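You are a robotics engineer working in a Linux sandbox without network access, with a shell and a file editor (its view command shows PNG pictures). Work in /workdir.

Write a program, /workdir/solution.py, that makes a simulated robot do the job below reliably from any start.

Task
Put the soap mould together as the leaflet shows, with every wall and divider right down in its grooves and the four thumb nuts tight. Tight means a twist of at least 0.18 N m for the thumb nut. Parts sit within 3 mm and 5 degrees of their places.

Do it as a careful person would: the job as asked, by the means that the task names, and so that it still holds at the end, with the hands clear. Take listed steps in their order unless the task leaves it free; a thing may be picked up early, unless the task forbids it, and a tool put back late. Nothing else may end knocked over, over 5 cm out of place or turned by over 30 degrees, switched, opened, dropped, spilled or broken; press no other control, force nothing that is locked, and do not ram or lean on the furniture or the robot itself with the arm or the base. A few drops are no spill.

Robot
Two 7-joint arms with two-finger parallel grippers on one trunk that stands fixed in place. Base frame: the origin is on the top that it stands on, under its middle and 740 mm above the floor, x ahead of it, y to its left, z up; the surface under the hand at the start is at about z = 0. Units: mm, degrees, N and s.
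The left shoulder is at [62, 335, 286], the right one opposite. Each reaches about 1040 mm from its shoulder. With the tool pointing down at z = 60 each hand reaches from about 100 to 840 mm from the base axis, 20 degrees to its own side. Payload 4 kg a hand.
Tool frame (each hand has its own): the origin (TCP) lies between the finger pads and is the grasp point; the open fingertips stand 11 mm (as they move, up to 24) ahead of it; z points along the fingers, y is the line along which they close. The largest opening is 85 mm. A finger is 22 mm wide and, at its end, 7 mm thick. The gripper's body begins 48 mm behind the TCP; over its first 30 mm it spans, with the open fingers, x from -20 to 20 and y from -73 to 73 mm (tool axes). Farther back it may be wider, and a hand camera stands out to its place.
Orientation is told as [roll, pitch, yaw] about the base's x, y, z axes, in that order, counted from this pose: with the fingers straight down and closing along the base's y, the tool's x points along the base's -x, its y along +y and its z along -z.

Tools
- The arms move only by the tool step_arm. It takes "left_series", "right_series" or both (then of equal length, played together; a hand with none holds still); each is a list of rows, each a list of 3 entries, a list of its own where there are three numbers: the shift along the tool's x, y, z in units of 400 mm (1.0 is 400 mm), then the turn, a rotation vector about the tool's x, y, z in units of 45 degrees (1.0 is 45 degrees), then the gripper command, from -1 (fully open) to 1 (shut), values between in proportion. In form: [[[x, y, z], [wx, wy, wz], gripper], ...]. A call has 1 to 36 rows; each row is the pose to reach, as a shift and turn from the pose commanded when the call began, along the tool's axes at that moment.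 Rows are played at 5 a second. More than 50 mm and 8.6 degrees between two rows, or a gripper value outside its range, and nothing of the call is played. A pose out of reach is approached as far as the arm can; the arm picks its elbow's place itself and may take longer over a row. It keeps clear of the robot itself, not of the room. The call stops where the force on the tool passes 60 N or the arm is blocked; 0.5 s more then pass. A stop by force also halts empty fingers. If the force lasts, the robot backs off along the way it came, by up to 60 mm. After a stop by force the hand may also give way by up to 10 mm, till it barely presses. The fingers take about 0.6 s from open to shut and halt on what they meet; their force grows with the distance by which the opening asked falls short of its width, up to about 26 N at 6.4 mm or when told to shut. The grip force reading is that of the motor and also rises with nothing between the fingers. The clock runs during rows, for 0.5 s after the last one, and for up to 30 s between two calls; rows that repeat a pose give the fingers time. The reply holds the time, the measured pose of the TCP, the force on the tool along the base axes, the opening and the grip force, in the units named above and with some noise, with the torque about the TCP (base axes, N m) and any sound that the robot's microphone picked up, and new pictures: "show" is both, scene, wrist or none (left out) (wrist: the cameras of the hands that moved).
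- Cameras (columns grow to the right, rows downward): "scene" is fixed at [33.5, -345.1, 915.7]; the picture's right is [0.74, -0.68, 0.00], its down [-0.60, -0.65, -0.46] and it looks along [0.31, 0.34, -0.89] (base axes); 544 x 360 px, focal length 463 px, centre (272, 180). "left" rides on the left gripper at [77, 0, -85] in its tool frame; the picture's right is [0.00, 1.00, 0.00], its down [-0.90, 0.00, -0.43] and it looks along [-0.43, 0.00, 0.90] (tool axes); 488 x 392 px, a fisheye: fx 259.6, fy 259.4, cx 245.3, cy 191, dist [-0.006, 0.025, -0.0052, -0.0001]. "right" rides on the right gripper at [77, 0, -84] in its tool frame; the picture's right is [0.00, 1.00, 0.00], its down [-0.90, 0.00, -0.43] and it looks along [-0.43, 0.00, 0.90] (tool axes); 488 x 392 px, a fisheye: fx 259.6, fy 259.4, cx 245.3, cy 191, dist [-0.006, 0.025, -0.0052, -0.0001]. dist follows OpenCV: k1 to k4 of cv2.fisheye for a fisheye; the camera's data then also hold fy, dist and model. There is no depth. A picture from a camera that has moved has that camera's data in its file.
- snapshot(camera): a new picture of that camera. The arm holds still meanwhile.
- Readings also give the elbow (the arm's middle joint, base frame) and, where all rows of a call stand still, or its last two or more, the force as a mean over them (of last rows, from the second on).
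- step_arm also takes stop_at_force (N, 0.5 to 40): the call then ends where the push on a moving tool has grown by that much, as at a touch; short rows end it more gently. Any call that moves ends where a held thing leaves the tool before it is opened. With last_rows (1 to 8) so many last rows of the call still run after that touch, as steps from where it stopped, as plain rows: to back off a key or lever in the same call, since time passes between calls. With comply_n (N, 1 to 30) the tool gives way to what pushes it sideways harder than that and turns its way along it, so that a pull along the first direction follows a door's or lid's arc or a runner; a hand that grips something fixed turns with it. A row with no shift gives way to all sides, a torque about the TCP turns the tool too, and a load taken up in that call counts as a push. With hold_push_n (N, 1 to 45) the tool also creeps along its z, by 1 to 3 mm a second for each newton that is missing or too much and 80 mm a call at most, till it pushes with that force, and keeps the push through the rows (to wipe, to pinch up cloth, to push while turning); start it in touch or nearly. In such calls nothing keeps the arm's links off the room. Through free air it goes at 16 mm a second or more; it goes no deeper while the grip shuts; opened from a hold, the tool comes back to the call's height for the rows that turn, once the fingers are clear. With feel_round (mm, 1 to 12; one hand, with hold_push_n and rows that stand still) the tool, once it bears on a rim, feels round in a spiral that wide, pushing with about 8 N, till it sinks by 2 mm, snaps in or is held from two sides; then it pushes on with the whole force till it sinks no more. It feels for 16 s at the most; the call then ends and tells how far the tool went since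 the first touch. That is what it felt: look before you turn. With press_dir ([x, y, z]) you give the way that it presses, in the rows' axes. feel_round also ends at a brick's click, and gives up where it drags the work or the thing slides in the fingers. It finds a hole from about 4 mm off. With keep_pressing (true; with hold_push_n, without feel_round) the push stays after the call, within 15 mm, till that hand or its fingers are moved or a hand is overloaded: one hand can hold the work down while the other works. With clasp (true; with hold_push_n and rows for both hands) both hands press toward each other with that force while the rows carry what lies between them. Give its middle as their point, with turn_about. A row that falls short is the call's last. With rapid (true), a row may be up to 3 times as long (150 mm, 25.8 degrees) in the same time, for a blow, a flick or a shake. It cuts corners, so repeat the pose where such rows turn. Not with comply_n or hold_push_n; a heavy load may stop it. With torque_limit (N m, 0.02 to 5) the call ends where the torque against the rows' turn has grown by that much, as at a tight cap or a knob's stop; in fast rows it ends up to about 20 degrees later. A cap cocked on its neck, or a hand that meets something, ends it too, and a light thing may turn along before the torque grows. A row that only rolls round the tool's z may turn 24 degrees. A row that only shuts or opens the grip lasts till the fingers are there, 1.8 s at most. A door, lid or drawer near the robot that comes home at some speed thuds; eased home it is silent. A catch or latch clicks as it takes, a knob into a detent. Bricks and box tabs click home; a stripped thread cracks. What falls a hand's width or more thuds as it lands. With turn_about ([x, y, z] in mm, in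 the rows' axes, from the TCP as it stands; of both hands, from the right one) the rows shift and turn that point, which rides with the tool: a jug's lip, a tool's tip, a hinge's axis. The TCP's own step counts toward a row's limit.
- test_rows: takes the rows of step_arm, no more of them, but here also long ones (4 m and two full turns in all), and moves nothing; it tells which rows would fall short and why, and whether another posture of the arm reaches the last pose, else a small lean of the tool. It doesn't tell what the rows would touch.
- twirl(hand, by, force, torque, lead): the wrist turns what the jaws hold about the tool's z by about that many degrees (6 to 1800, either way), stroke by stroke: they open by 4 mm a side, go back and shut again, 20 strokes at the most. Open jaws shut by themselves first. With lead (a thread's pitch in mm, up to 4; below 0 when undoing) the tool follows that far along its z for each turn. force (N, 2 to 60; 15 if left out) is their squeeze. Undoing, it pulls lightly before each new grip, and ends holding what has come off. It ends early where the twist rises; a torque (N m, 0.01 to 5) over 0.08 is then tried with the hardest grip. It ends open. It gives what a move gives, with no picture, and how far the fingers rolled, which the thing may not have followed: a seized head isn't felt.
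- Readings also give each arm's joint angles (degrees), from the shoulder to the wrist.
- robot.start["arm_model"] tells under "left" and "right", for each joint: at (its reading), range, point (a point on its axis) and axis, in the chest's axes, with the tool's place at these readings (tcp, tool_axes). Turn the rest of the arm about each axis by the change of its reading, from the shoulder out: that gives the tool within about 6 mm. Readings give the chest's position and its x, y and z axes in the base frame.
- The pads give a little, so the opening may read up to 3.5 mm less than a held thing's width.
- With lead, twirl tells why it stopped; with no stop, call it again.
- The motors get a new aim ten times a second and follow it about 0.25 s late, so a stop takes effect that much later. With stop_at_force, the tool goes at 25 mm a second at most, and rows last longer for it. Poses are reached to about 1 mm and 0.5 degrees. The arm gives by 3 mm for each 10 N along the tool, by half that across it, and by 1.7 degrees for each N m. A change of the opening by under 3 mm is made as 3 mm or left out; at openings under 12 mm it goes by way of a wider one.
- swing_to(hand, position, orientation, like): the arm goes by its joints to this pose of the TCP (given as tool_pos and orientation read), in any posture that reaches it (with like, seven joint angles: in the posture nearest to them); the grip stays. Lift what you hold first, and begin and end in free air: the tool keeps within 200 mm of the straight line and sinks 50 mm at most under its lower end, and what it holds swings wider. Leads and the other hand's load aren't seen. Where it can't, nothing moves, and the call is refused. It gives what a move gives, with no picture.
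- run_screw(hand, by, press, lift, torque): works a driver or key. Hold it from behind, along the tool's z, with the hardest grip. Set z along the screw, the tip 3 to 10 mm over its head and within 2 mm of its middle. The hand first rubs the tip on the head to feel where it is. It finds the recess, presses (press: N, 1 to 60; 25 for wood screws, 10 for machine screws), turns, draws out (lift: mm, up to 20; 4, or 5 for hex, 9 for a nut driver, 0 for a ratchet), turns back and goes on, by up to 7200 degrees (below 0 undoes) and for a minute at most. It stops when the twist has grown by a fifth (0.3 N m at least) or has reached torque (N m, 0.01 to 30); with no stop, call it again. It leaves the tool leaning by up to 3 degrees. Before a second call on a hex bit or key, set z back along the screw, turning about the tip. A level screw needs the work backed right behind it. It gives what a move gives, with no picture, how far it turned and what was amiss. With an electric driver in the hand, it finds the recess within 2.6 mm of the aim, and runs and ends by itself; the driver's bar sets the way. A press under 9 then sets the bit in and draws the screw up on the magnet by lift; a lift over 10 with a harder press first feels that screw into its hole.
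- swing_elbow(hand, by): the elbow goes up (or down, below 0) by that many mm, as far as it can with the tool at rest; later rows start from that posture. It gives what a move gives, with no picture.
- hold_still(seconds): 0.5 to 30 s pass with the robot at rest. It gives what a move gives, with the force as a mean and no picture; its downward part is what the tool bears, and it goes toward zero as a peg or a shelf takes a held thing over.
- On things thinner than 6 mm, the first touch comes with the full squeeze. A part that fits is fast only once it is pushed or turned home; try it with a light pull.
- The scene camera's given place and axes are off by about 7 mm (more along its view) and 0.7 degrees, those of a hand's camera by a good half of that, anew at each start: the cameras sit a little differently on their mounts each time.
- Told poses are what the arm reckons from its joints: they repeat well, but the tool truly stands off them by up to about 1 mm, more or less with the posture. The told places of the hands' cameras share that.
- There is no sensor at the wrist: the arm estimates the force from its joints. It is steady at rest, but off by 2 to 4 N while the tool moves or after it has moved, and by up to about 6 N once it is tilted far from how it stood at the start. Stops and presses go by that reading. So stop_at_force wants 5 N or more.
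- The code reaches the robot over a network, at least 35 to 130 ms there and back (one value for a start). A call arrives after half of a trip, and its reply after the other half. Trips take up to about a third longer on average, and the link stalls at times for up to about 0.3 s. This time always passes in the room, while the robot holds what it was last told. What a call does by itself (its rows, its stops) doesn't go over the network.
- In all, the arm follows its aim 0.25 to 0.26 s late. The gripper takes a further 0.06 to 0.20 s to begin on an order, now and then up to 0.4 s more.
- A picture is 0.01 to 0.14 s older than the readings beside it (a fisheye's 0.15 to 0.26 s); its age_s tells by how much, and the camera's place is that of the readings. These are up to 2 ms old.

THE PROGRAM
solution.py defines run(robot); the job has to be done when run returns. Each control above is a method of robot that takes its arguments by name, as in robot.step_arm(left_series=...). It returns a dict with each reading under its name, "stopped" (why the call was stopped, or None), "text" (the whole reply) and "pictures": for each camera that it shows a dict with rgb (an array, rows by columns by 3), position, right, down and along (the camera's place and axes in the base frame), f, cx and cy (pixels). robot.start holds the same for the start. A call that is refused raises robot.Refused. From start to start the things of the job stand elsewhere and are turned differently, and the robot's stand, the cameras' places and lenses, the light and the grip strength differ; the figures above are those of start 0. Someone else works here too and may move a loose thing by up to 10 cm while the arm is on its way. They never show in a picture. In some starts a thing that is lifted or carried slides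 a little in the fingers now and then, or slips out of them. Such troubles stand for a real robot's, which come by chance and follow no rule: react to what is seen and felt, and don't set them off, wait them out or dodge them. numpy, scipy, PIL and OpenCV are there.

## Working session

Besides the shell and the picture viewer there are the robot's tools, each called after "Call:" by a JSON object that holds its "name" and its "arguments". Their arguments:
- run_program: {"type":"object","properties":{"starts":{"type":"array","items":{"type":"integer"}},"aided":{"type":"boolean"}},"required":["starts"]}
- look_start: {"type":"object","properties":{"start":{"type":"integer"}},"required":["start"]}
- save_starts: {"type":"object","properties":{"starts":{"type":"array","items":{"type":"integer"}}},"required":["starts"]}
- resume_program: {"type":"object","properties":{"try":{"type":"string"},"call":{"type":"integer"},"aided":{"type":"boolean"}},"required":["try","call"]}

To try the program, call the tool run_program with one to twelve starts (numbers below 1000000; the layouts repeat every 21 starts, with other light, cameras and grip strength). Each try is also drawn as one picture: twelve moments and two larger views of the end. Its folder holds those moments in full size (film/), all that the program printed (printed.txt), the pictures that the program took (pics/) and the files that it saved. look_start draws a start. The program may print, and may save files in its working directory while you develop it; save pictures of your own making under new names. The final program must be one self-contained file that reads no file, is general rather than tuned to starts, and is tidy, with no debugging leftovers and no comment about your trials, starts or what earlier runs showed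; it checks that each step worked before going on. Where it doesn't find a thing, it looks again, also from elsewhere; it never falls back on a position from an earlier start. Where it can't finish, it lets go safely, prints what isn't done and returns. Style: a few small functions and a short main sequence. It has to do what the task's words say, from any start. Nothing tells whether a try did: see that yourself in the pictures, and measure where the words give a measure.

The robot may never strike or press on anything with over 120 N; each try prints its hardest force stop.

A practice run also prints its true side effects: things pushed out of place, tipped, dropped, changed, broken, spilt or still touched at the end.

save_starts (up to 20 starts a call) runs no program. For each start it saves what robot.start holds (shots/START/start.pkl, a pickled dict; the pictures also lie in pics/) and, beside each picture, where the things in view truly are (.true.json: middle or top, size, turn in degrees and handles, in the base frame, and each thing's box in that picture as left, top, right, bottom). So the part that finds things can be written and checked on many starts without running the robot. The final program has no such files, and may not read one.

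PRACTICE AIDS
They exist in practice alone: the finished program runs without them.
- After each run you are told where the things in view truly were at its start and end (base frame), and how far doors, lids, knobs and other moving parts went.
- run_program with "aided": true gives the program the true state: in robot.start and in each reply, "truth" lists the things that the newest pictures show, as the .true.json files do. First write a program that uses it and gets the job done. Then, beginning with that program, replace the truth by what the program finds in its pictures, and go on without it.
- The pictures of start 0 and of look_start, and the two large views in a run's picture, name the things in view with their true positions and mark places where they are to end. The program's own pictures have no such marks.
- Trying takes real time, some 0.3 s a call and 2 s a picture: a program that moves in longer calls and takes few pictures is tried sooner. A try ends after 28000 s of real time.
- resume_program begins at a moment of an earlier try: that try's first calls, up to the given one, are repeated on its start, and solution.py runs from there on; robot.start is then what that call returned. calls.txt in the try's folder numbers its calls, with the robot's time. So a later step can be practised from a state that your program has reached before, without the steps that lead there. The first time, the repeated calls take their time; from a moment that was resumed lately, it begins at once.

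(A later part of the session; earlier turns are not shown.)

```bash
cd /workdir && cat src/a_geometry.py src/b_shapes.py src/d_hand.py
```

```text
"""Assembles the soap mould: walls, dividers, clamp bars and thumb nuts, in the leaflet's order.

Lengths are in mm and angles in degrees. A pose is a 4 x 4 matrix in the robot's base frame.
"""
from contextlib import suppress
from functools import cached_property
from itertools import product

import cv2
import numpy as np
from numpy.linalg import inv, norm
from scipy.spatial.transform import Rotation

BOARD_Z, RIM_Z, ROD_Z = 9.0, 27.0, 97.0
CARRY_Z, HOVER, WRIST, ROOM = 175.0, 60.0, 309.5, 12.0
DOWN = np.diag([-1.0, 1.0, -1.0, 1.0])
EASY_POSTURE = [0, 10, 0, 105, 0, 70, 20]
RANDOM = np.random.default_rng(0)


# ---------------------------------------------------------------- poses

def twist(d):
    """The pose (or poses) given by a shift and a rotation vector."""
    d = np.asarray(d, float)
    T = np.tile(np.eye(4), d.shape[:-1] + (1, 1))
    T[..., :3, :3] = Rotation.from_rotvec(d[..., 3:].reshape(-1, 3), degrees=True).as_matrix().reshape(T[..., :3, :3].shape)
    T[..., :3, 3] = d[..., :3]
    return T


def untwist(T):
    return np.r_[T[:3, 3], Rotation.from_matrix(T[:3, :3]).as_rotvec(degrees=True)]


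def at(x=0.0, y=0.0, z=0.0, yaw=0.0):
    return twist([x, y, z, 0, 0, yaw])


def turned(x=0.0, y=0.0, z=0.0):
    return twist([0, 0, 0, x, y, z])


def apply(T, points):
    return np.asarray(points) @ T[..., :3, :3].swapaxes(-1, -2) + (T[:3, 3] if T.ndim == 2 else T[:, None, :3, 3])


def heading(T):
    """The turn about the vertical that is left once the tilt is taken out."""
    return np.degrees(np.arctan2(T[..., 1, 0] - T[..., 0, 1], T[..., 0, 0] + T[..., 1, 1]))


def tilt(T):
    return np.degrees(np.arccos(np.clip(T[..., 2, 2], -1, 1)))


def distance(A, B):
    return norm(A[..., :3, 3] - B[..., :3, 3], axis=-1)


def lean(T):
    """The rotation vector that tilts a tool from straight down to its pose."""
    axis = np.cross([0, 0, -1], T[:3, 2])
    return axis / (norm(axis) + 1e-12) * tilt(T @ DOWN)


def raised(T, height):
    T = T.copy()
    T[..., 2, 3] = np.maximum(T[..., 2, 3], height)
    return T


def combined(first, second):
    """Every pose of the first kind followed by every pose of the second, as a table."""
    return np.asarray(first)[:, None] @ np.asarray(second)


# ---------------------------------------------------------------- what the parts look like

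# Lowest and highest log(red / green), log(green / blue) and log(green), taken relative to the board.
COLOURS = np.array([
    [(0.05, -0.02, 0.3), (0.26, 0.19, 1.6)],     # white liner
    [(0.22, 0.26, -1.0), (0.42, 0.58, 1.1)],     # pale wood
    [(0.42, 0.40, -1.2), (0.68, 0.78, 0.4)],     # orange wood
    [(0.20, 0.08, -2.0), (0.60, 0.45, -0.05)],   # dark wood
    [(-0.50, 0.00, -1.6), (-0.12, 0.22, 0.8)],   # green
    [(0.28, -0.12, -1.3), (0.70, 0.08, 0.8)],    # pink
    [(0.10, 0.75, -1.2), (0.65, 1.80, 1.0)],     # brass
    [(-0.08, -0.08, -1.0), (0.06, 0.08, 0.7)],   # blue board
    [(0.00, -0.08, 0.5), (0.35, 0.80, 2.0)],     # brass that mirrors the light
])
WHITE, PALE, ORANGE, DARK, GREEN, PINK, BRASS, BLUE, SHINE = range(len(COLOURS))


class Shape:
    """Solid boxes, and points along the edges, each with the step to the next and its two faces (normal times width)."""

    def __init__(self, name, size=(0, 0, 0), colour=WHITE, boxes=()):
        self.name, self.size, self.colour = name, np.array(size, float), colour
        self.boxes = np.array(boxes, float).reshape(-1, 2, 3)
        self.edges, self.colours = np.zeros((0, 4, 3)), np.zeros(0, int)
        self.twins = np.array([at(yaw=0), at(yaw=180)])  # turns that leave it the same
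        self.members = [(self, np.eye(4))]

    def add_edge(self, a, b, face, other, colour=None):
        a, b = np.array(a, float), np.array(b, float)
        length = norm(b - a)
        n = max(1, round(length / (5.0 if length > 30 else 1.5)))
        edges = [(a + (b - a) * (i + 1) / (n + 1), (b - a) / n, face, other) for i in range(n)]
        self.edges = np.r_[self.edges, edges]
        self.colours = np.r_[self.colours, [self.colour if colour is None else colour] * n]

    def add_prism(self, corners, heights, width, colour=None, upright=True):
        """The edges round corners that run anticlockwise (clockwise for a hole), at the top and the bottom."""
        corners = np.array(corners, float)
        sides = np.roll(corners, -1, 0) - corners
        faces = np.c_[sides[:, 1], -sides[:, 0], np.zeros(len(sides))]
        for i, (a, side, face) in enumerate(zip(corners, sides, faces)):
            for z, up in zip(heights, (1, -1)):
                self.add_edge([*a, z], [*(a + side), z], [0, 0, up * width], face / norm(face) * max(1.0, np.ptp(heights)), colour)
            if upright and np.cross(faces[i - 1], face)[2] > 0:
                self.add_edge([*a, heights[0]], [*a, heights[1]], face, faces[i - 1], colour)

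    def lowest(self, poses):
        """The height of the lowest point at each pose."""
        up = poses[..., 2, :3]
        return poses[..., 2, 3] + (up @ self.boxes.mean(1).T - abs(up) @ np.ptp(self.boxes, axis=1).T / 2).min(-1)

    def placed(self, T):
        """The boxes and edges in other axes, turned by right angles."""
        edges = self.edges @ T[:3, :3].T
        edges[:, 0] += T[:3, 3]
        return np.sort(apply(T, self.boxes), axis=1), edges

    def take_in(self, other, slot):
        boxes, edges = other.placed(slot)
        top = edges[:, 0, 2] > boxes[:, 1, 2].max() - 2
        self.boxes, self.edges = np.r_[self.boxes, boxes], np.r_[self.edges, edges[top]]
        self.colours = np.r_[self.colours, other.colours[top]]
        self.members.append((other, slot))


def rectangle(a, b):
    return [(-a, -b), (a, -b), (a, b), (-a, b)]


def circle(x, radius, n):
    return [(x + radius * np.cos(a), radius * np.sin(a)) for a in np.arange(n) / abs(n) * 2 * np.pi]


def plate(name, size, colour, notches, depth, facing=0):
    """A plate with notches (place, width) in its +y face or, facing 90 or -90, in its top or bottom."""
    a, b, c = np.abs(apply(turned(x=facing), size)) / 2
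    cuts = [-a, *[x + side * width / 2 for x, width in notches for side in (-1, 1)], a]
    teeth = list(zip(cuts[::2], cuts[1::2]))
    shape = Shape(name, size, colour, [((-a, -b, -c), (a, b - depth, c))] + [((x0, b - depth - 1, -c), (x1, b, c)) for x0, x1 in teeth])
    outline = [p for x0, x1 in teeth[::-1] for p in ((x1, b - depth), (x1, b), (x0, b), (x0, b - depth))]
    shape.add_prism([(-a, -b), (a, -b)] + outline[1:-1], (c, -c), 2 * b)
    shape.boxes, shape.edges = shape.placed(turned(x=facing))
    shape.twins = shape.twins[:2 if facing else 1]
    point, along = shape.edges[:, 0], shape.edges[:, 1]
    point[(point[:, 2] > size[2] / 2 - 0.1) & (abs(along[:, 1]) > 0.1) & (abs(point[:, 0]) < a - 1), 2] -= 1.5  # chamfers
    return shape


def clamp_bar():
    shape = Shape("clamp bar", (216, 24, 12), DARK, [((-108, -12, -6), (108, 12, 6))])
    shape.add_prism(rectangle(108, 12), (6, -6), 24)
    for x in (-94, 94):
        shape.add_prism(circle(x, 4.0, 16)[::-1], (6, -6), 8, upright=False)
    return shape


def thumb_nut():
    head = [((-x, -y, -3), (x, y, 8)) for x, y in ((9.6, 9.6), (12.6, 5.2), (5.2, 12.6))]
    shape = Shape("thumb nut", (28, 28, 16), BRASS, head + [((-5.3, -5.3, -8), (5.3, 5.3, -2))])
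    shape.add_prism(circle(0, 7.5, 16), (-8,), -15, upright=False)
    shape.edges[:, 3] = 4 * shape.edges[:, 3] - (0, 0, 5)  # from above, the head hides the collar
    shape.add_prism(circle(0, 13.8, 32), (8, -3), 28, upright=False)
    shape.add_prism(circle(0, 2.8, 10)[::-1], (8,), 10, upright=False)
    shape.edges[-10:, 3] = shape.edges[-10:, 2]
    shape.twins = np.array([at(yaw=yaw) for yaw in range(0, 360, 15)])
    return shape


RODS = [(94, 104), (94, -104), (-94, 104), (-94, -104)]


def mould_base():
    """The origin is the middle of the liner, level with the rim."""
    rods = [((x - 3, y - 3, 0), (x + 3, y + 3, ROD_Z - RIM_Z)) for x, y in RODS]
    rims = [np.sort(side * np.array(box), 0) for box in (((79, -135, -7), (110, 135, 0)), ((-63, 111, -7), (63, 135, 0))) for side in ([1, 1, 1], [-1, -1, 1])]
    shape = Shape("base", (220, 270, 0), WHITE, [((-110, -135, BOARD_Z - RIM_Z), (110, 135, -6)), ((-63, -97, -7), (63, 97, 0)), *rims, *rods])
    shape.add_prism(rectangle(63.4, 97.4), (0,), 100, upright=False)
    shape.add_prism(rectangle(110, 135), (0,), 30, PALE, upright=False)
    return shape


def stand(shape):
    """What a divider or a bar rests in at first, in that part's axes."""
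    x, z = shape.size[0] / 4 + 3, -shape.size[2] / 2
    return Shape("stand", boxes=[((-x, -27, z - 10), (x, 27, z - 1))] if shape is BAR else [((-x, y, z), (x, y + 8, z + 12)) for y in (-11, 3)])


def fingertips(opening):
    """How far the fingertips stand ahead of the tool's origin."""
    return 24 - 13 * (max(opening, 0) / 85) ** 2.4


def gripper(opening, room=0.0):
    """The hand in the tool's axes, with the room that its fingers need to open further."""
    tip, inner, y = fingertips(opening), max(opening, 0) / 2, (max(opening, 0) + room) / 2
    finger = np.array([((-11, inner, tip - 7), (11, y + 7, tip)), ((-11, inner, tip - 41), (11, y + 13, tip - 6)),
                       ((-14, inner, tip - 53), (14, y + 30, tip - 40)), ((-20, min(inner, 10 + inner / 3), -55), (20, min(73, y + 42), tip - 52))])
    body = [((-20, -73, -100), (20, 73, -50)), ((-40, -40, -160), (40, 40, -99)), ((-48, -48, -350), (48, 48, -159)), ((40, -15, -125), (100, 15, -78))]
    return Shape("hand", boxes=[*finger, *np.sort(finger * [1, -1, 1], axis=1), *body])


def clearance(boxes, poses, solids):
    """For each pose of the boxes, a lower bound of their distance from the solids; below zero where they overlap."""
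    gaps = np.full(len(poses), np.inf)
    middle, half = boxes.mean(1), np.ptp(boxes, axis=1) / 2
    for shape, T in solids if len(poses) else ():
        local = inv(T) @ poses
        own, other = local[:, :3, :3].swapaxes(1, 2), np.broadcast_to(np.eye(3), (len(poses), 3, 3))
        axes = np.concatenate([own, other, np.cross(own[:, :, None], other[:, None]).reshape(-1, 9, 3)], 1)
        length = norm(axes, axis=2, keepdims=True)
        axes = np.where(length > 0.05, axes / (length + 1e-9), [0, 0, 1]).swapaxes(1, 2)
        places, reaches = apply(local, middle) @ axes, half @ abs(own @ axes)
        for low, high in shape.boxes:
            apart = abs(places - ((low + high) / 2 @ axes)[:, None]) - reaches - ((high - low) / 2 @ abs(axes))[:, None]
            gaps = np.minimum(gaps, apart.max(2).min(1))
    return gaps


LONG_WALL = plate("long wall", (246, 14, 50), PALE, [(-104, 12.8), (-50, 4.8), (0, 4.8), (50, 4.8), (104, 12.8)], 4)
END_WALL = plate("end wall", (135, 12, 50), ORANGE, [(0, 4.8)], 4)
LONG_DIVIDER = plate("long divider", (203, 4, 42), GREEN, [(-50, 4.8), (0, 4.8), (50, 4.8)], 21, 90)
SHORT_DIVIDER = plate("short divider", (135, 4, 42), PINK, [(0, 4.8)], 21, -90)
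BAR, NUT = clamp_bar(), thumb_nut()
WALLS, DIVIDERS = (LONG_WALL, END_WALL), (LONG_DIVIDER, SHORT_DIVIDER)


class Thing:
    """A shape and where it is. A fallen thing may lie any way up. One that has been put in the mould has a seat."""

    def __init__(self, shape, pose, fallen=False):
        self.shape, self.pose, self.fallen, self.lost, self.seat = shape, pose, fallen, False, None

    def __iter__(self):
        return iter((self.shape, self.pose))


TABLE = Thing(Shape("table", boxes=[((-1000, -1500, -100), (1500, 1500, 0))]), np.eye(4))

# The leaflet's steps: which parts go where, in the base's axes.
STEPS = [
    (LONG_WALL, [at(71, 0, 19, 90), at(-71, 0, 19, -90)]),
    (END_WALL, [at(0, 104, 19, 180), at(0, -104, 19)]),
    (LONG_DIVIDER, [at(0, 0, 21, 90)]),
    (SHORT_DIVIDER, [at(0, y, 21) for y in (-50, 0, 50)]),
    (BAR, [at(0, y, 50) for y in (-104, 104)]),
    (NUT, [at(x, y, 70) for x, y in RODS]),
]
# How far above its slot a part begins to go in.
ENTRY = {LONG_WALL: 6, END_WALL: 50, LONG_DIVIDER: 44, SHORT_DIVIDER: 44, BAR: 26, NUT: 8}
THREAD, PITCH, TORQUE = 6.0, 1.0, 0.3
# ---------------------------------------------------------------- moving a hand

class Mishap(Exception):
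    """A step did not work, and is to be tried again."""


class Hand:
    """An arm with its gripper and camera. While it holds a part, grip is the tool's pose in that part's axes."""

    def __init__(self, robot, side):
        self.robot, self.side, self.sense = robot, side, 1 if side == "left" else -1
        self.shoulder = np.add(robot.start["chest position"], robot.start["arm_model"][side]["point"][1])
        self.rest = at(380, 460 * self.sense, 280, 180) @ DOWN
        self.width, self.part, self.grip, self.misses = 85.0, None, None, 0
        self.mount, self.board_tint, self.bound = np.eye(4), None, np.inf
        self.read(robot.start)
        self.camera = inv(self.pose) @ camera_pose(robot.start["pictures"][side])

    def read(self, reply):
        """Takes in a reply, and tells why the call was stopped, if it was."""
        self.pose = at(*reply[self.side + "_tool_pos"])
        self.pose[:3, :3] = Rotation.from_euler("xyz", reply[self.side + "_orientation"], degrees=True).as_matrix() @ DOWN[:3, :3]
        self.opening, self.joints = reply[self.side + "_width"], np.array(reply[self.side + "_joint angles"])
        self.aim, self.reply = self.pose, reply
        if part := self.part:
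            part.pose = self.pose @ inv(self.grip)
            if self.opening < 1.5:
                self.part, part.lost = None, True
                raise Mishap(f"a {part.shape.name} slipped out of the fingers")
        return reply["stopped"]

    def rows(self, poses):
        rows, last = [], np.zeros(3)
        for T in poses:
            shift, turn = np.split(untwist(inv(self.aim) @ T), 2)
            last = min(turn, turn - 360 * turn / (norm(turn) + 1e-9), key=lambda t: norm(t - last))
            rows.append([(shift / 400).tolist(), (last / 45).tolist(), 1 - 2 * self.width / 85])
        return {self.side + "_series": rows}

    def play(self, poses, **options):
        """Runs through the poses, and tells whether it got to the last one."""
        for i in range(0, len(poses), 36):
            stopped = self.read(self.robot.step_arm(**self.rows(poses[i:i + 36]), **options))
            lag = untwist(inv(self.pose) @ poses[i:i + 36][-1])
            if stopped or "out of reach" in self.reply["text"] or norm(lag) > 8:
                return False
            self.aim = self.pose @ twist(0.7 * lag)
        return True

    def wrist(self, T):
        return T[..., :3, 3] - WRIST * T[..., :3, 2] - self.shoulder

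    def facing(self, T):
        """The tool's heading with the wrist in the middle of its range, where the camera faces outward."""
        return np.degrees(np.arctan2(self.wrist(T)[..., 1], self.wrist(T)[..., 0])) + 185 - 10 * self.sense

    def roll(self, T):
        return (self.facing(T) - heading(T @ DOWN) + 180) % 360 - 180

    def strain(self, poses):
        """How awkward each pose is to come down to: 0 at ease, infinite out of reach."""
        stretch = abs(norm([self.wrist(poses), self.wrist(raised(poses, CARRY_Z))], axis=-1) - 483).max(0)
        roll, slant, wrist = abs(self.roll(poses)), tilt(poses @ DOWN), (self.wrist(poses) + self.shoulder)[..., :2]
        room = np.minimum(wrist[..., 0] - 20, norm(wrist - self.shoulder[:2] * [1, -1], axis=-1) - 110)  # from the trunk and the other shoulder
        room = np.where(wrist[..., 0] - HOVER * poses[..., 0, 2] < self.bound, room, 0)  # beyond the board there may be furniture
        cost = np.maximum(stretch - 195, 0) / 8 + np.maximum(roll - 110, 0) / 12 + slant / 15 + np.maximum(100 - room, 0) / 20
        return np.where((stretch < 227) & (roll < 155) & (slant < 75) & (room > 0), cost, np.inf)

    def path(self, goals, step=45.0):
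        """Short steps from the present aim through the goals, which keep the wrist within its range."""
        courses = [np.r_[T[:3, 3], lean(T), self.facing(T) - self.roll(T)] for T in (self.aim, *goals)]
        poses = []
        for a, b in zip(courses, courses[1:]):
            count = int(np.ceil(max(norm((b - a)[:3]) / step, (norm((b - a)[3:6]) + abs(b - a)[6]) / 8.2) - 1e-6))
            poses += [twist(c[:6]) @ turned(z=c[6]) @ DOWN for c in np.linspace(a, b, count + 1)[1:]]
        return poses or [goals[-1]]

    def route(self, goal):
        """The way to the goal: over the top of everything, unless the goal is close by."""
        if norm(untwist(inv(self.aim) @ goal)[[0, 1, 3, 4, 5]]) < 12:
            return [goal]
        return [raised(self.aim, CARRY_Z), raised(goal, CARRY_Z), goal]

    def can_reach(self, goal, *further):
        poses = self.path([*self.route(goal), *further])
        rows = self.rows(poses)[self.side + "_series"][::-(len(poses) // 36 + 1)][::-1]
        return "every row is in reach" in self.robot.test_rows(**{self.side + "_series": rows})["text"]

    def move(self, *goals):
        if not self.play([*self.path(goals), goals[-1]]):
            raise Mishap(f"the {self.side} hand did not get where it should")

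    def travel(self, goal):
        self.move(*self.route(goal))

    def approach(self, goal):
        """Travels as near to the goal as the arm reaches."""
        if not self.play(self.path(self.route(goal))) and self.reply["stopped"]:
            raise Mishap(f"the {self.side} arm met something")

    def creep(self, *goals, step=2, force=7):
        """Moves slowly until the last goal or a touch, and tells how far short of that goal it is."""
        self.play(self.path(goals, step), stop_at_force=force)
        return distance(self.pose, goals[-1])

    def unwind(self):
        """Turns the wrist to the middle of its range."""
        wound = self.sense * self.joints[6]
        self.play([self.aim @ turned(z=angle) for angle in np.linspace(0, -wound, int(abs(wound) / 8) + 2)])

    def open(self, width):
        self.width = min(width, 85.0)
        self.play([self.aim])

    def let_go(self):
        self.part = None
        self.open(self.opening + ROOM)

    def lift(self, height, step=45.0):
        self.play(self.path([at(z=height) @ self.aim], step))

    def rise(self, height=CARRY_Z):
        """Goes straight up or, where the robot itself is in the way, up and toward the middle of the bench."""
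        if self.pose[2, 3] < height - 5 and not self.play(self.path([raised(self.aim, height)])):
            inward = [400, 0] - self.pose[:2, 3]
            self.move(raised(at(*60 * inward / norm(inward)) @ self.aim, height))

    def look(self):
        self.play([self.aim], show="wrist")
        self.aim = self.pose @ twist(untwist(inv(self.pose) @ self.aim).clip(-0.4, 0.4))
        return View(self.reply["pictures"][self.side], self)

    def park(self):
        """Goes out of the other hand's way, and out of any twisted posture that the arm has drifted into."""
        if distance(self.pose, self.rest) > 10:
            self.rise()
            arrived = self.play(self.path(self.route(self.rest)))
            if not arrived or abs(self.joints - EASY_POSTURE).max() > 95:
                self.read(self.robot.swing_to(hand=self.side, position=self.rest[:3, 3].tolist(), orientation=[0, 0, 180], like=EASY_POSTURE))
```

```bash
cd /workdir && cat src/e_bench.py src/f_plan.py
```

```text
# ---------------------------------------------------------------- knowing what is where

class Bench:
    """The two hands, and what has been seen of the board, the mould and the loose parts."""

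    def __init__(self, robot):
        self.hands = Hand(robot, "left"), Hand(robot, "right")
        self.board, self.mould, self.stands, self.parts = None, Thing(mould_base(), None), [], []
        self.setbacks = 0

    def other(self, hand):
        return self.hands[hand is self.hands[0]]

    def solids(self, but=None):
        return [thing for thing in (TABLE, self.board, self.mould, *self.stands, *self.parts) if thing is not but and not thing.lost]

    def covers(self, poses):
        """Which poses lie on the board, or on the table beside it or in front of it."""
        return (abs(apply(inv(at(x=-75) @ self.board.pose), poses[:, :3, 3])) < self.board.shape.size / 2 + 70)[:, :2].all(1)


def look_from(bench, hand, poses):
    bench.other(hand).park()
    hand.width = hand.width if hand.part else 85.0
    views = []
    for pose in poses:
        hand.approach(pose)
        views.append(hand.look())
    return views


def survey(bench):
    """Pictures of the whole bench from above, from other places after a setback."""
    views = []
    for hand, rows in zip(bench.hands, (range(120, 481, 90), range(30, -331, -90))):
        shift = RANDOM.uniform(-1, 1, 4) * [20, 40, 30, 25] * bool(bench.setbacks)
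        stops = [at(*shift + [325 + 75 * (-1) ** i * hand.sense, y, 280, 180]) @ DOWN for i, y in enumerate(rows)]
        views += look_from(bench, hand, stops)
        if hand.board_tint is None:
            hand.board_tint = board_tint(views[-len(stops):])
    return views


def look_around(bench, thing):
    """Pictures of the place where the thing was last seen, from several sides."""
    x, y = thing.pose[:2, 3]
    hand = min(bench.hands, key=lambda hand: (hand.part is None, (y - 100) * -hand.sense))
    stops = [at(max(x + dx, 250), y + dy, 240, 180) @ DOWN for dx, dy in ((-110, -90), (10, -70), (10, 70), (-110, 90))]
    return look_from(bench, hand, stops[::hand.sense])


def find_mould(bench, views):
    """Searches the pictures for the mould, which looks much the same turned end for end."""
    mould, spread = bench.mould, np.array([10, 10, 0, 0, 0, 4])
    found = search(mould.shape, views, [], np.tile(at(z=RIM_Z), (3000, 1, 1)), spread, bench.covers)
    if not found or found[0][1] < 0:
        raise Mishap("the mould is not in sight")
    before = np.eye(4) if mould.pose is None else mould.pose
    mould.pose = min(found[0][0] @ mould.shape.twins, key=lambda T: abs(heading(inv(before) @ T)))


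def calibrate(bench, hand):
    """Finds how the camera sits on its mount, from pictures of the base with the wrist turned several ways."""
    mould, stops = bench.mould, []
    for roll, y, z in ((-60, 20, 190), (0, 90, 150), (60, 0, 150), (120, 40, 190)):
        above = at(mould.pose[0, 3], mould.pose[1, 3] + y * hand.sense, z)
        stops.append(above @ turned(z=hand.facing(above @ DOWN) - roll * hand.sense) @ DOWN)
    views = look_from(bench, hand, stops)
    hand.mount = np.eye(4)
    pose = fit(mould.shape, mould.pose, views, (20, 20, 0, 0, 0, 10), reaches=(12, 8, 5, 3, 2, 1.5), calibrate=True)[0]
    if min(fit(mould.shape, pose, [view], np.zeros(6), reaches=[1.5])[1] for view in views) < 0.75:
        hand.mount = np.eye(4)
        raise Mishap("the pictures of the base do not agree")
    mould.pose = pose


def follow_mould(bench, views, solids):
    """Measures the mould's place anew. If it has been moved, looks for it, and the step begins again."""
    mould = bench.mould
    pose, quality = fit(mould.shape, mould.pose, views, (3, 3, 0, 0, 0, 1), solids, (6, 4, 3, 2, 1.5))
    if quality < 0.6 and (wider := refine(mould.shape, mould.pose, views, solids, (8, 8, 0, 0, 0, 3)))[1] > quality + 0.1:
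        pose, quality = wider
    if quality < 0.42:
        find_mould(bench, survey(bench) if bench.setbacks % 2 else look_around(bench, mould))
        raise Mishap("the mould was not where it had been")
    mould.pose = pose


def right_way_up(shape, T, before):
    """Nothing lands upside down and on edge. A wall or bar that lies on its side is taken not to have swung end for end."""
    if shape not in (*WALLS, BAR):
        return T @ turned(x=180) if shape in DIVIDERS and T[2, 2] < -0.7 else T
    return max(T, T @ turned(y=180), key=lambda P: P[2, 2] + 0.7 * P[:3, 0] @ before[:3, 0])


def find_parts(bench, shape, views, count):
    """Up to count parts of this shape that are not known yet: as they were laid out or, failing that, fallen."""
    found = []
    for fallen in (False, True)[shape is NUT:]:
        if len(found) < count:
            stances = tumbled(shape) if fallen else standing(shape)
            poses = search(shape, views, bench.solids() + found, *stances, bench.covers, count - len(found))
            found += [Thing(shape, T, fallen) for T, score in poses if score > 0.1]
    return found


def take_stock(bench):
    """Finds the board, the base and the parts, and calibrates both cameras."""
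    for hand in bench.hands:
        hand.unwind()
    views = survey(bench)
    bench.board = find_board(views)
    find_mould(bench, views)
    for hand in bench.hands[::-1]:
        hand.bound = bench.board.pose[0, 3] + bench.board.shape.size[:2].min() / 2 + 30
        calibrate(bench, hand)
    bench.parts = []
    for shape, slots in STEPS:
        bench.parts += find_parts(bench, shape, views, len(slots))
    bench.stands = [Thing(stand(p.shape), p.pose) for p in bench.parts if p.shape in (*DIVIDERS, BAR) and not p.fallen]


def seek(bench, shape):
    """A part of this shape. One that is lost is looked for where it was last seen, and then everywhere."""
    lost = [part for part in bench.parts if part.lost]
    known = [part for part in bench.parts if part.shape is shape and not part.lost]
    if known and not lost:
        return known[0]
    bench.parts = [part for part in bench.parts if not part.lost]
    found = find_parts(bench, shape, look_around(bench, lost[0]), 1) if lost else []
    found = found or find_parts(bench, shape, survey(bench), 1)
    if not found:
        raise Mishap(f"a {shape.name} is not in sight")
    if lost:
        found[0].pose = right_way_up(shape, found[0].pose, lost[0].pose)
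    bench.parts.insert(0, found[0])
    return RANDOM.choice(found + known * (bench.setbacks > 3))


def settle(shape, T, views, solids):
    """Lays a part that is nearly level quite level, on what is under it, if the pictures bear that out."""
    up = np.eye(3)[abs(T[2, :3]).argmax()] * np.sign(T[2, :3])
    level = T @ twist(np.r_[0, 0, 0, np.degrees(np.cross(up, T[2, :3]))])
    level = level @ twist(np.r_[0, 0, 0, np.degrees(np.cross(up, level[2, :3]))])
    floor = min((0, BOARD_Z, RIM_Z - 6, RIM_Z), key=lambda z: abs(z - shape.lowest(level)))
    free = 1 - abs(up)
    level, quality = fit(shape, at(z=floor - shape.lowest(level)) @ level, views, np.r_[3 * free, 2 - 2 * free], solids, (6, 4, 3, 2, 1.5))
    return level if quality > fit(shape, T, views, np.zeros(6), solids, [1.5])[1] - 0.06 else T


def measure(shape, T, views, solids, spread):
    """Like refine, but also tries a wall, or a divider that is not on edge, with its notches on the other side."""
    ways = [refine(shape, T, views, solids, np.r_[4, spread[1:]])]
    if shape not in WALLS and not (shape in DIVIDERS and abs(ways[0][0][2, 2]) < 0.7):
        return ways[0]
    ways.append(fit(shape, ways[0][0] @ turned(x=180), views, np.minimum(spread, 3), solids))
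    return ways[int(notches_seen(shape, ways[1][0], views, solids) > notches_seen(shape, ways[0][0], views, solids) + 3)]


def relocate(bench, part, views):
    """Measures a loose part's pose from close by, also if it has been shifted."""
    (shape, before), solids = part, bench.solids(part)
    stances, spread = tumbled(shape) if part.fallen else standing(shape)
    ways = [measure(shape, before, views, solids, spread)]
    if ways[0][1] < 0.7:
        stances[::2] = at(*-before[:2, 3]) @ before
        found = search(shape, views, solids, stances, spread, lambda poses: distance(poses, before) < 130, 2, [before])
        ways += [measure(shape, T, views, solids, spread) for T, score in found if score > 0]
    pose, quality = max(ways, key=lambda way: way[1])
    if quality < 0.62 - 0.02 * bench.setbacks:
        part.lost = True
        raise Mishap(f"the {shape.name} is not where it was")
    pose = right_way_up(shape, pose, before)
    part.pose = settle(shape, pose, views, solids) if part.fallen else pose


def leaning_wall(bench, views):
    """The seat of a long wall that leans outward in its groove, if one does."""
    base, foot = [(mould_base(), bench.mould.pose)], at(y=-7, z=-25)
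    leans = np.array([foot @ turned(x=angle) @ inv(foot) for angle in (0, 1.5, *np.arange(4.5, 18, 1.5))])
    for seat in (seat for shape, seat in bench.mould.shape.members if shape is LONG_WALL):
        scores = likeness(LONG_WALL, bench.mould.pose @ seat @ leans, views, [view.depths(base) for view in views], 1.5, 250)
        if scores[2:].max() > scores[:2].max() + 0.07:
            return seat
    return None
# ---------------------------------------------------------------- choosing grips and places

def nut_grip(pitch=0, bite=8):
    return at(z=2.5) @ turned(y=pitch) @ DOWN @ at(z=bite - fingertips(27))


def plate_grips(shape, side):
    """Grips from the top (side 0), by the edges or from below. Those from the top are best in the middle."""
    width, height = shape.size[1:] if side % 180 == 0 else shape.size[:0:-1]
    deepest = min(32, height - 0.8)
    shifts = [x for x in range(-68, 69, 17) if abs(x) < shape.size[0] / 2 - 12]
    for flip, shift, pitch, share in product((0, 180)[:3 - len(shape.twins)], shifts, (0, 8, -8, 16, -16, 28, -28), (1, 0.7)):
        tips = turned(x=side) @ turned(z=flip) @ at(x=shift, z=height / 2 - share * deepest) @ turned(y=pitch) @ DOWN
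        yield tips @ at(z=-fingertips(width)), width, abs(abs(shift) - 51 * bool(side)) / 6 + abs(pitch) / 5 + 10 * (1 - share) + abs(side) / 3


def grips(shape):
    """Ways to hold the shape: the tool's poses in its axes, the widths between the fingers, and how poor each way is."""
    if shape is NUT:
        ways = [(nut_grip(pitch, bite), 27, abs(pitch) / 6 + (8 - bite) / 2) for pitch, bite in product(range(-180, 180, 15), (8, 5, 2.5))]
    else:
        ways = [way for side in (0, 90, -90, 180) for way in plate_grips(shape, side)]
    return map(np.array, zip(*ways))


def crowding(poses, widths, solids, costs):
    """Adds to the costs where a hand comes near the solids. They become infinite where it would touch."""
    costs, widths = np.array(costs), np.broadcast_to(widths, poses.shape[:-2])
    for width in np.unique(widths):
        i, boxes = (widths == width) & np.isfinite(costs), gripper(width, ROOM).boxes
        margin = clearance(boxes, poses[i] @ at(z=-6), solids)
        costs[i] += np.where(clearance(boxes, poses[i], solids) > 0.3, np.maximum(6 - margin, 0) ** 2 / 6, np.inf)
    return costs


def effort(hand, poses):
    """The cost of getting to each pose, and of being there."""
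    return hand.strain(poses) + distance(poses, hand.pose) / 150 + abs(hand.roll(poses) - hand.roll(hand.pose)) / 90


def best_in_reach(bench, hands, poses, costs, back=0):
    """The cheapest hand and pose that can be reached. After setbacks chance has a say, so that other ways get tried."""
    costs = np.array(costs) + RANDOM.random(np.shape(costs)) * max(bench.setbacks - 1, 0)
    for _ in range(40):
        h, *i = best = np.unravel_index(costs.argmin(), costs.shape)
        if np.isinf(costs[best]):
            break
        hand, pose = hands[h], poses[best[1:]]
        bench.other(hand).park()
        if hand.can_reach(pose @ at(z=-back), pose):
            return hand, *i
        costs[h] += 5 * np.exp(-norm(hand.wrist(poses) - hand.wrist(pose), axis=-1) / 80 - abs(hand.roll(poses) - hand.roll(pose)) / 90)
        costs[best] = np.inf
    return None


def placing(bench, hand, part, slots, holds, widths):
    """The poses that the part may take in the mould, and for each of them and each grip the cost of putting it there."""
    seats = combined(slots, part.shape.twins).reshape(-1, 4, 4)
    poses = combined(bench.mould.pose @ seats, holds)
    costs = np.where(tilt(poses @ DOWN) < 31, hand.strain(poses) + abs(hand.roll(poses)) / 100, np.inf)
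    return seats, crowding(poses, widths, bench.solids(part), costs)


def rest_stances(shape):
    """The ways in which a part can be set down, and how poor each is. A nut that leans a little rights itself."""
    tilts, drops = np.array([*product((0, 15, -15, 90, -90), (1, 5))] if shape is NUT else [*product((0, 90, -90, 180), [1])]).T
    stances = [turned(y=a) if shape is NUT else turned(x=a) for a in tilts]
    return np.array([at(z=drop - shape.lowest(T)) @ T for T, drop in zip(stances, drops)]), abs(tilts) / 5 + 2 * (drops - 1)


def rated_grips(bench, hand, part, slots):
    """The grips, at a high cost if this hand cannot put the part in place with them, and more if it cannot even stand it up."""
    holds, widths, flaws = grips(part.shape)
    stances, awkward = rest_stances(part.shape)
    resting = combined(stances, holds)
    resting = crowding(resting, widths, [TABLE], np.where(tilt(resting @ DOWN) < 55, awkward[:, None], np.inf)).min(0).clip(0, 20)
    return holds, widths, flaws + np.minimum(placing(bench, hand, part, slots, holds, widths)[1].min(0), 30 + resting)


def choose_pick(bench, part, slots):
    """The hand, the grip and the width for picking the part up."""
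    costs = []
    for hand in bench.hands:
        holds, widths, flaws = rated_grips(bench, hand, part, slots)
        poses = combined(part.pose @ part.shape.twins, holds)
        costs.append(crowding(poses, widths, bench.solids(part), np.where(tilt(poses @ DOWN) < 55, flaws + effort(hand, poses), np.inf)))
    if not (best := best_in_reach(bench, bench.hands, poses, costs, HOVER)):
        part.lost = True
        raise Mishap(f"no hand can get at the {part.shape.name}")
    hand, twin, i = best
    part.pose = part.pose @ part.shape.twins[twin]
    return hand, holds[i], widths[i]


def choose_seat(bench, hand, slots):
    """The pose in the mould that the held part is to take, if the hand can put it into any of the slots."""
    seats, costs = placing(bench, hand, hand.part, slots, [hand.grip], hand.opening)
    poses = bench.mould.pose @ seats @ hand.grip
    best = best_in_reach(bench, [hand], poses, [costs[:, 0] + effort(hand, poses)])
    return best and seats[best[1]]


def choose_spot(bench, hand):
    """A tool pose that sets the held part down on a free part of the board."""
    shape, (x, y, _) = hand.part.shape, bench.board.shape.size / 2 - 25
    stances, flaws = rest_stances(shape)
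    spots = raised(bench.board.pose, BOARD_Z) @ twist(RANDOM.uniform(-1, 1, (2500, 6)) * [x, y, 0, 0, 0, 180])
    others = [thing for thing in bench.solids(hand.part) if thing not in (TABLE, bench.board)]
    spots = spots[clearance(shape.boxes[:1], spots, others) > 30][:250]
    regrips = combined(spots, twist([untwist(T) / np.repeat([1, 2], 3) for T in stances]) @ DOWN @ at(z=-25))
    access = [crowding(T, shape.size[1], others, either.strain(T)) for either in bench.hands for T in (regrips, regrips @ turned(z=180))]
    poses = combined(spots, stances @ hand.grip)
    costs = crowding(poses, hand.opening, bench.solids(hand.part), flaws + effort(hand, poses) + 2 * np.min(access, 0).clip(0, 10))
    if not (best := best_in_reach(bench, [hand], poses, [costs])):
        raise Mishap(f"there is no place to set the {shape.name} down")
    return poses[best[1:]]


def choose_meeting(bench, giver, slots):
    """The giver's pose, and the taker's grip and width, for passing the part over with the hands in a V."""
    taker, part = bench.other(giver), giver.part
    holds, widths, costs = rated_grips(bench, taker, part, slots)
    holds, (widths, costs) = combined(part.shape.twins, holds).reshape(-1, 4, 4), np.tile([widths, costs], len(part.shape.twins))
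    apart = (holds @ at(z=-WRIST) - giver.grip @ at(z=-WRIST))[:, :3, 3]
    costs = np.where(abs(norm(apart, axis=1) - 400) < 120, costs, np.inf)
    costs = crowding(holds, widths, [(gripper(giver.opening, ROOM), giver.grip)], costs)
    chosen = np.argsort(costs)[:15]
    frames = np.tile(np.eye(4), (len(chosen), 1, 1))
    for frame, i in zip(frames, chosen):
        turn = Rotation.align_vectors([apart[i] * taker.sense, -holds[i, :3, 2] - giver.grip[:3, 2]], [(0, 1, 0), (0, 0, 1)])[0]
        frame[:3] = np.c_[turn.as_matrix(), (holds[i] + giver.grip)[:3, 3] / 2]
    places = [at(x, 0, 230, yaw) @ turned(x=roll) for x, yaw, roll in product((310, 380, 450), range(-40, 41, 20), (-15, 0, 15))]
    poses = combined(places, inv(frames))
    costs = costs[chosen] + giver.strain(poses @ giver.grip) + taker.strain(poses @ holds[chosen])
    if not (best := best_in_reach(bench, [giver], poses @ giver.grip, [costs])):
        raise Mishap(f"the {part.shape.name} cannot be passed to the other hand")
    return poses[best[1:]] @ giver.grip, holds[chosen[best[2]]], widths[chosen[best[2]]]
```

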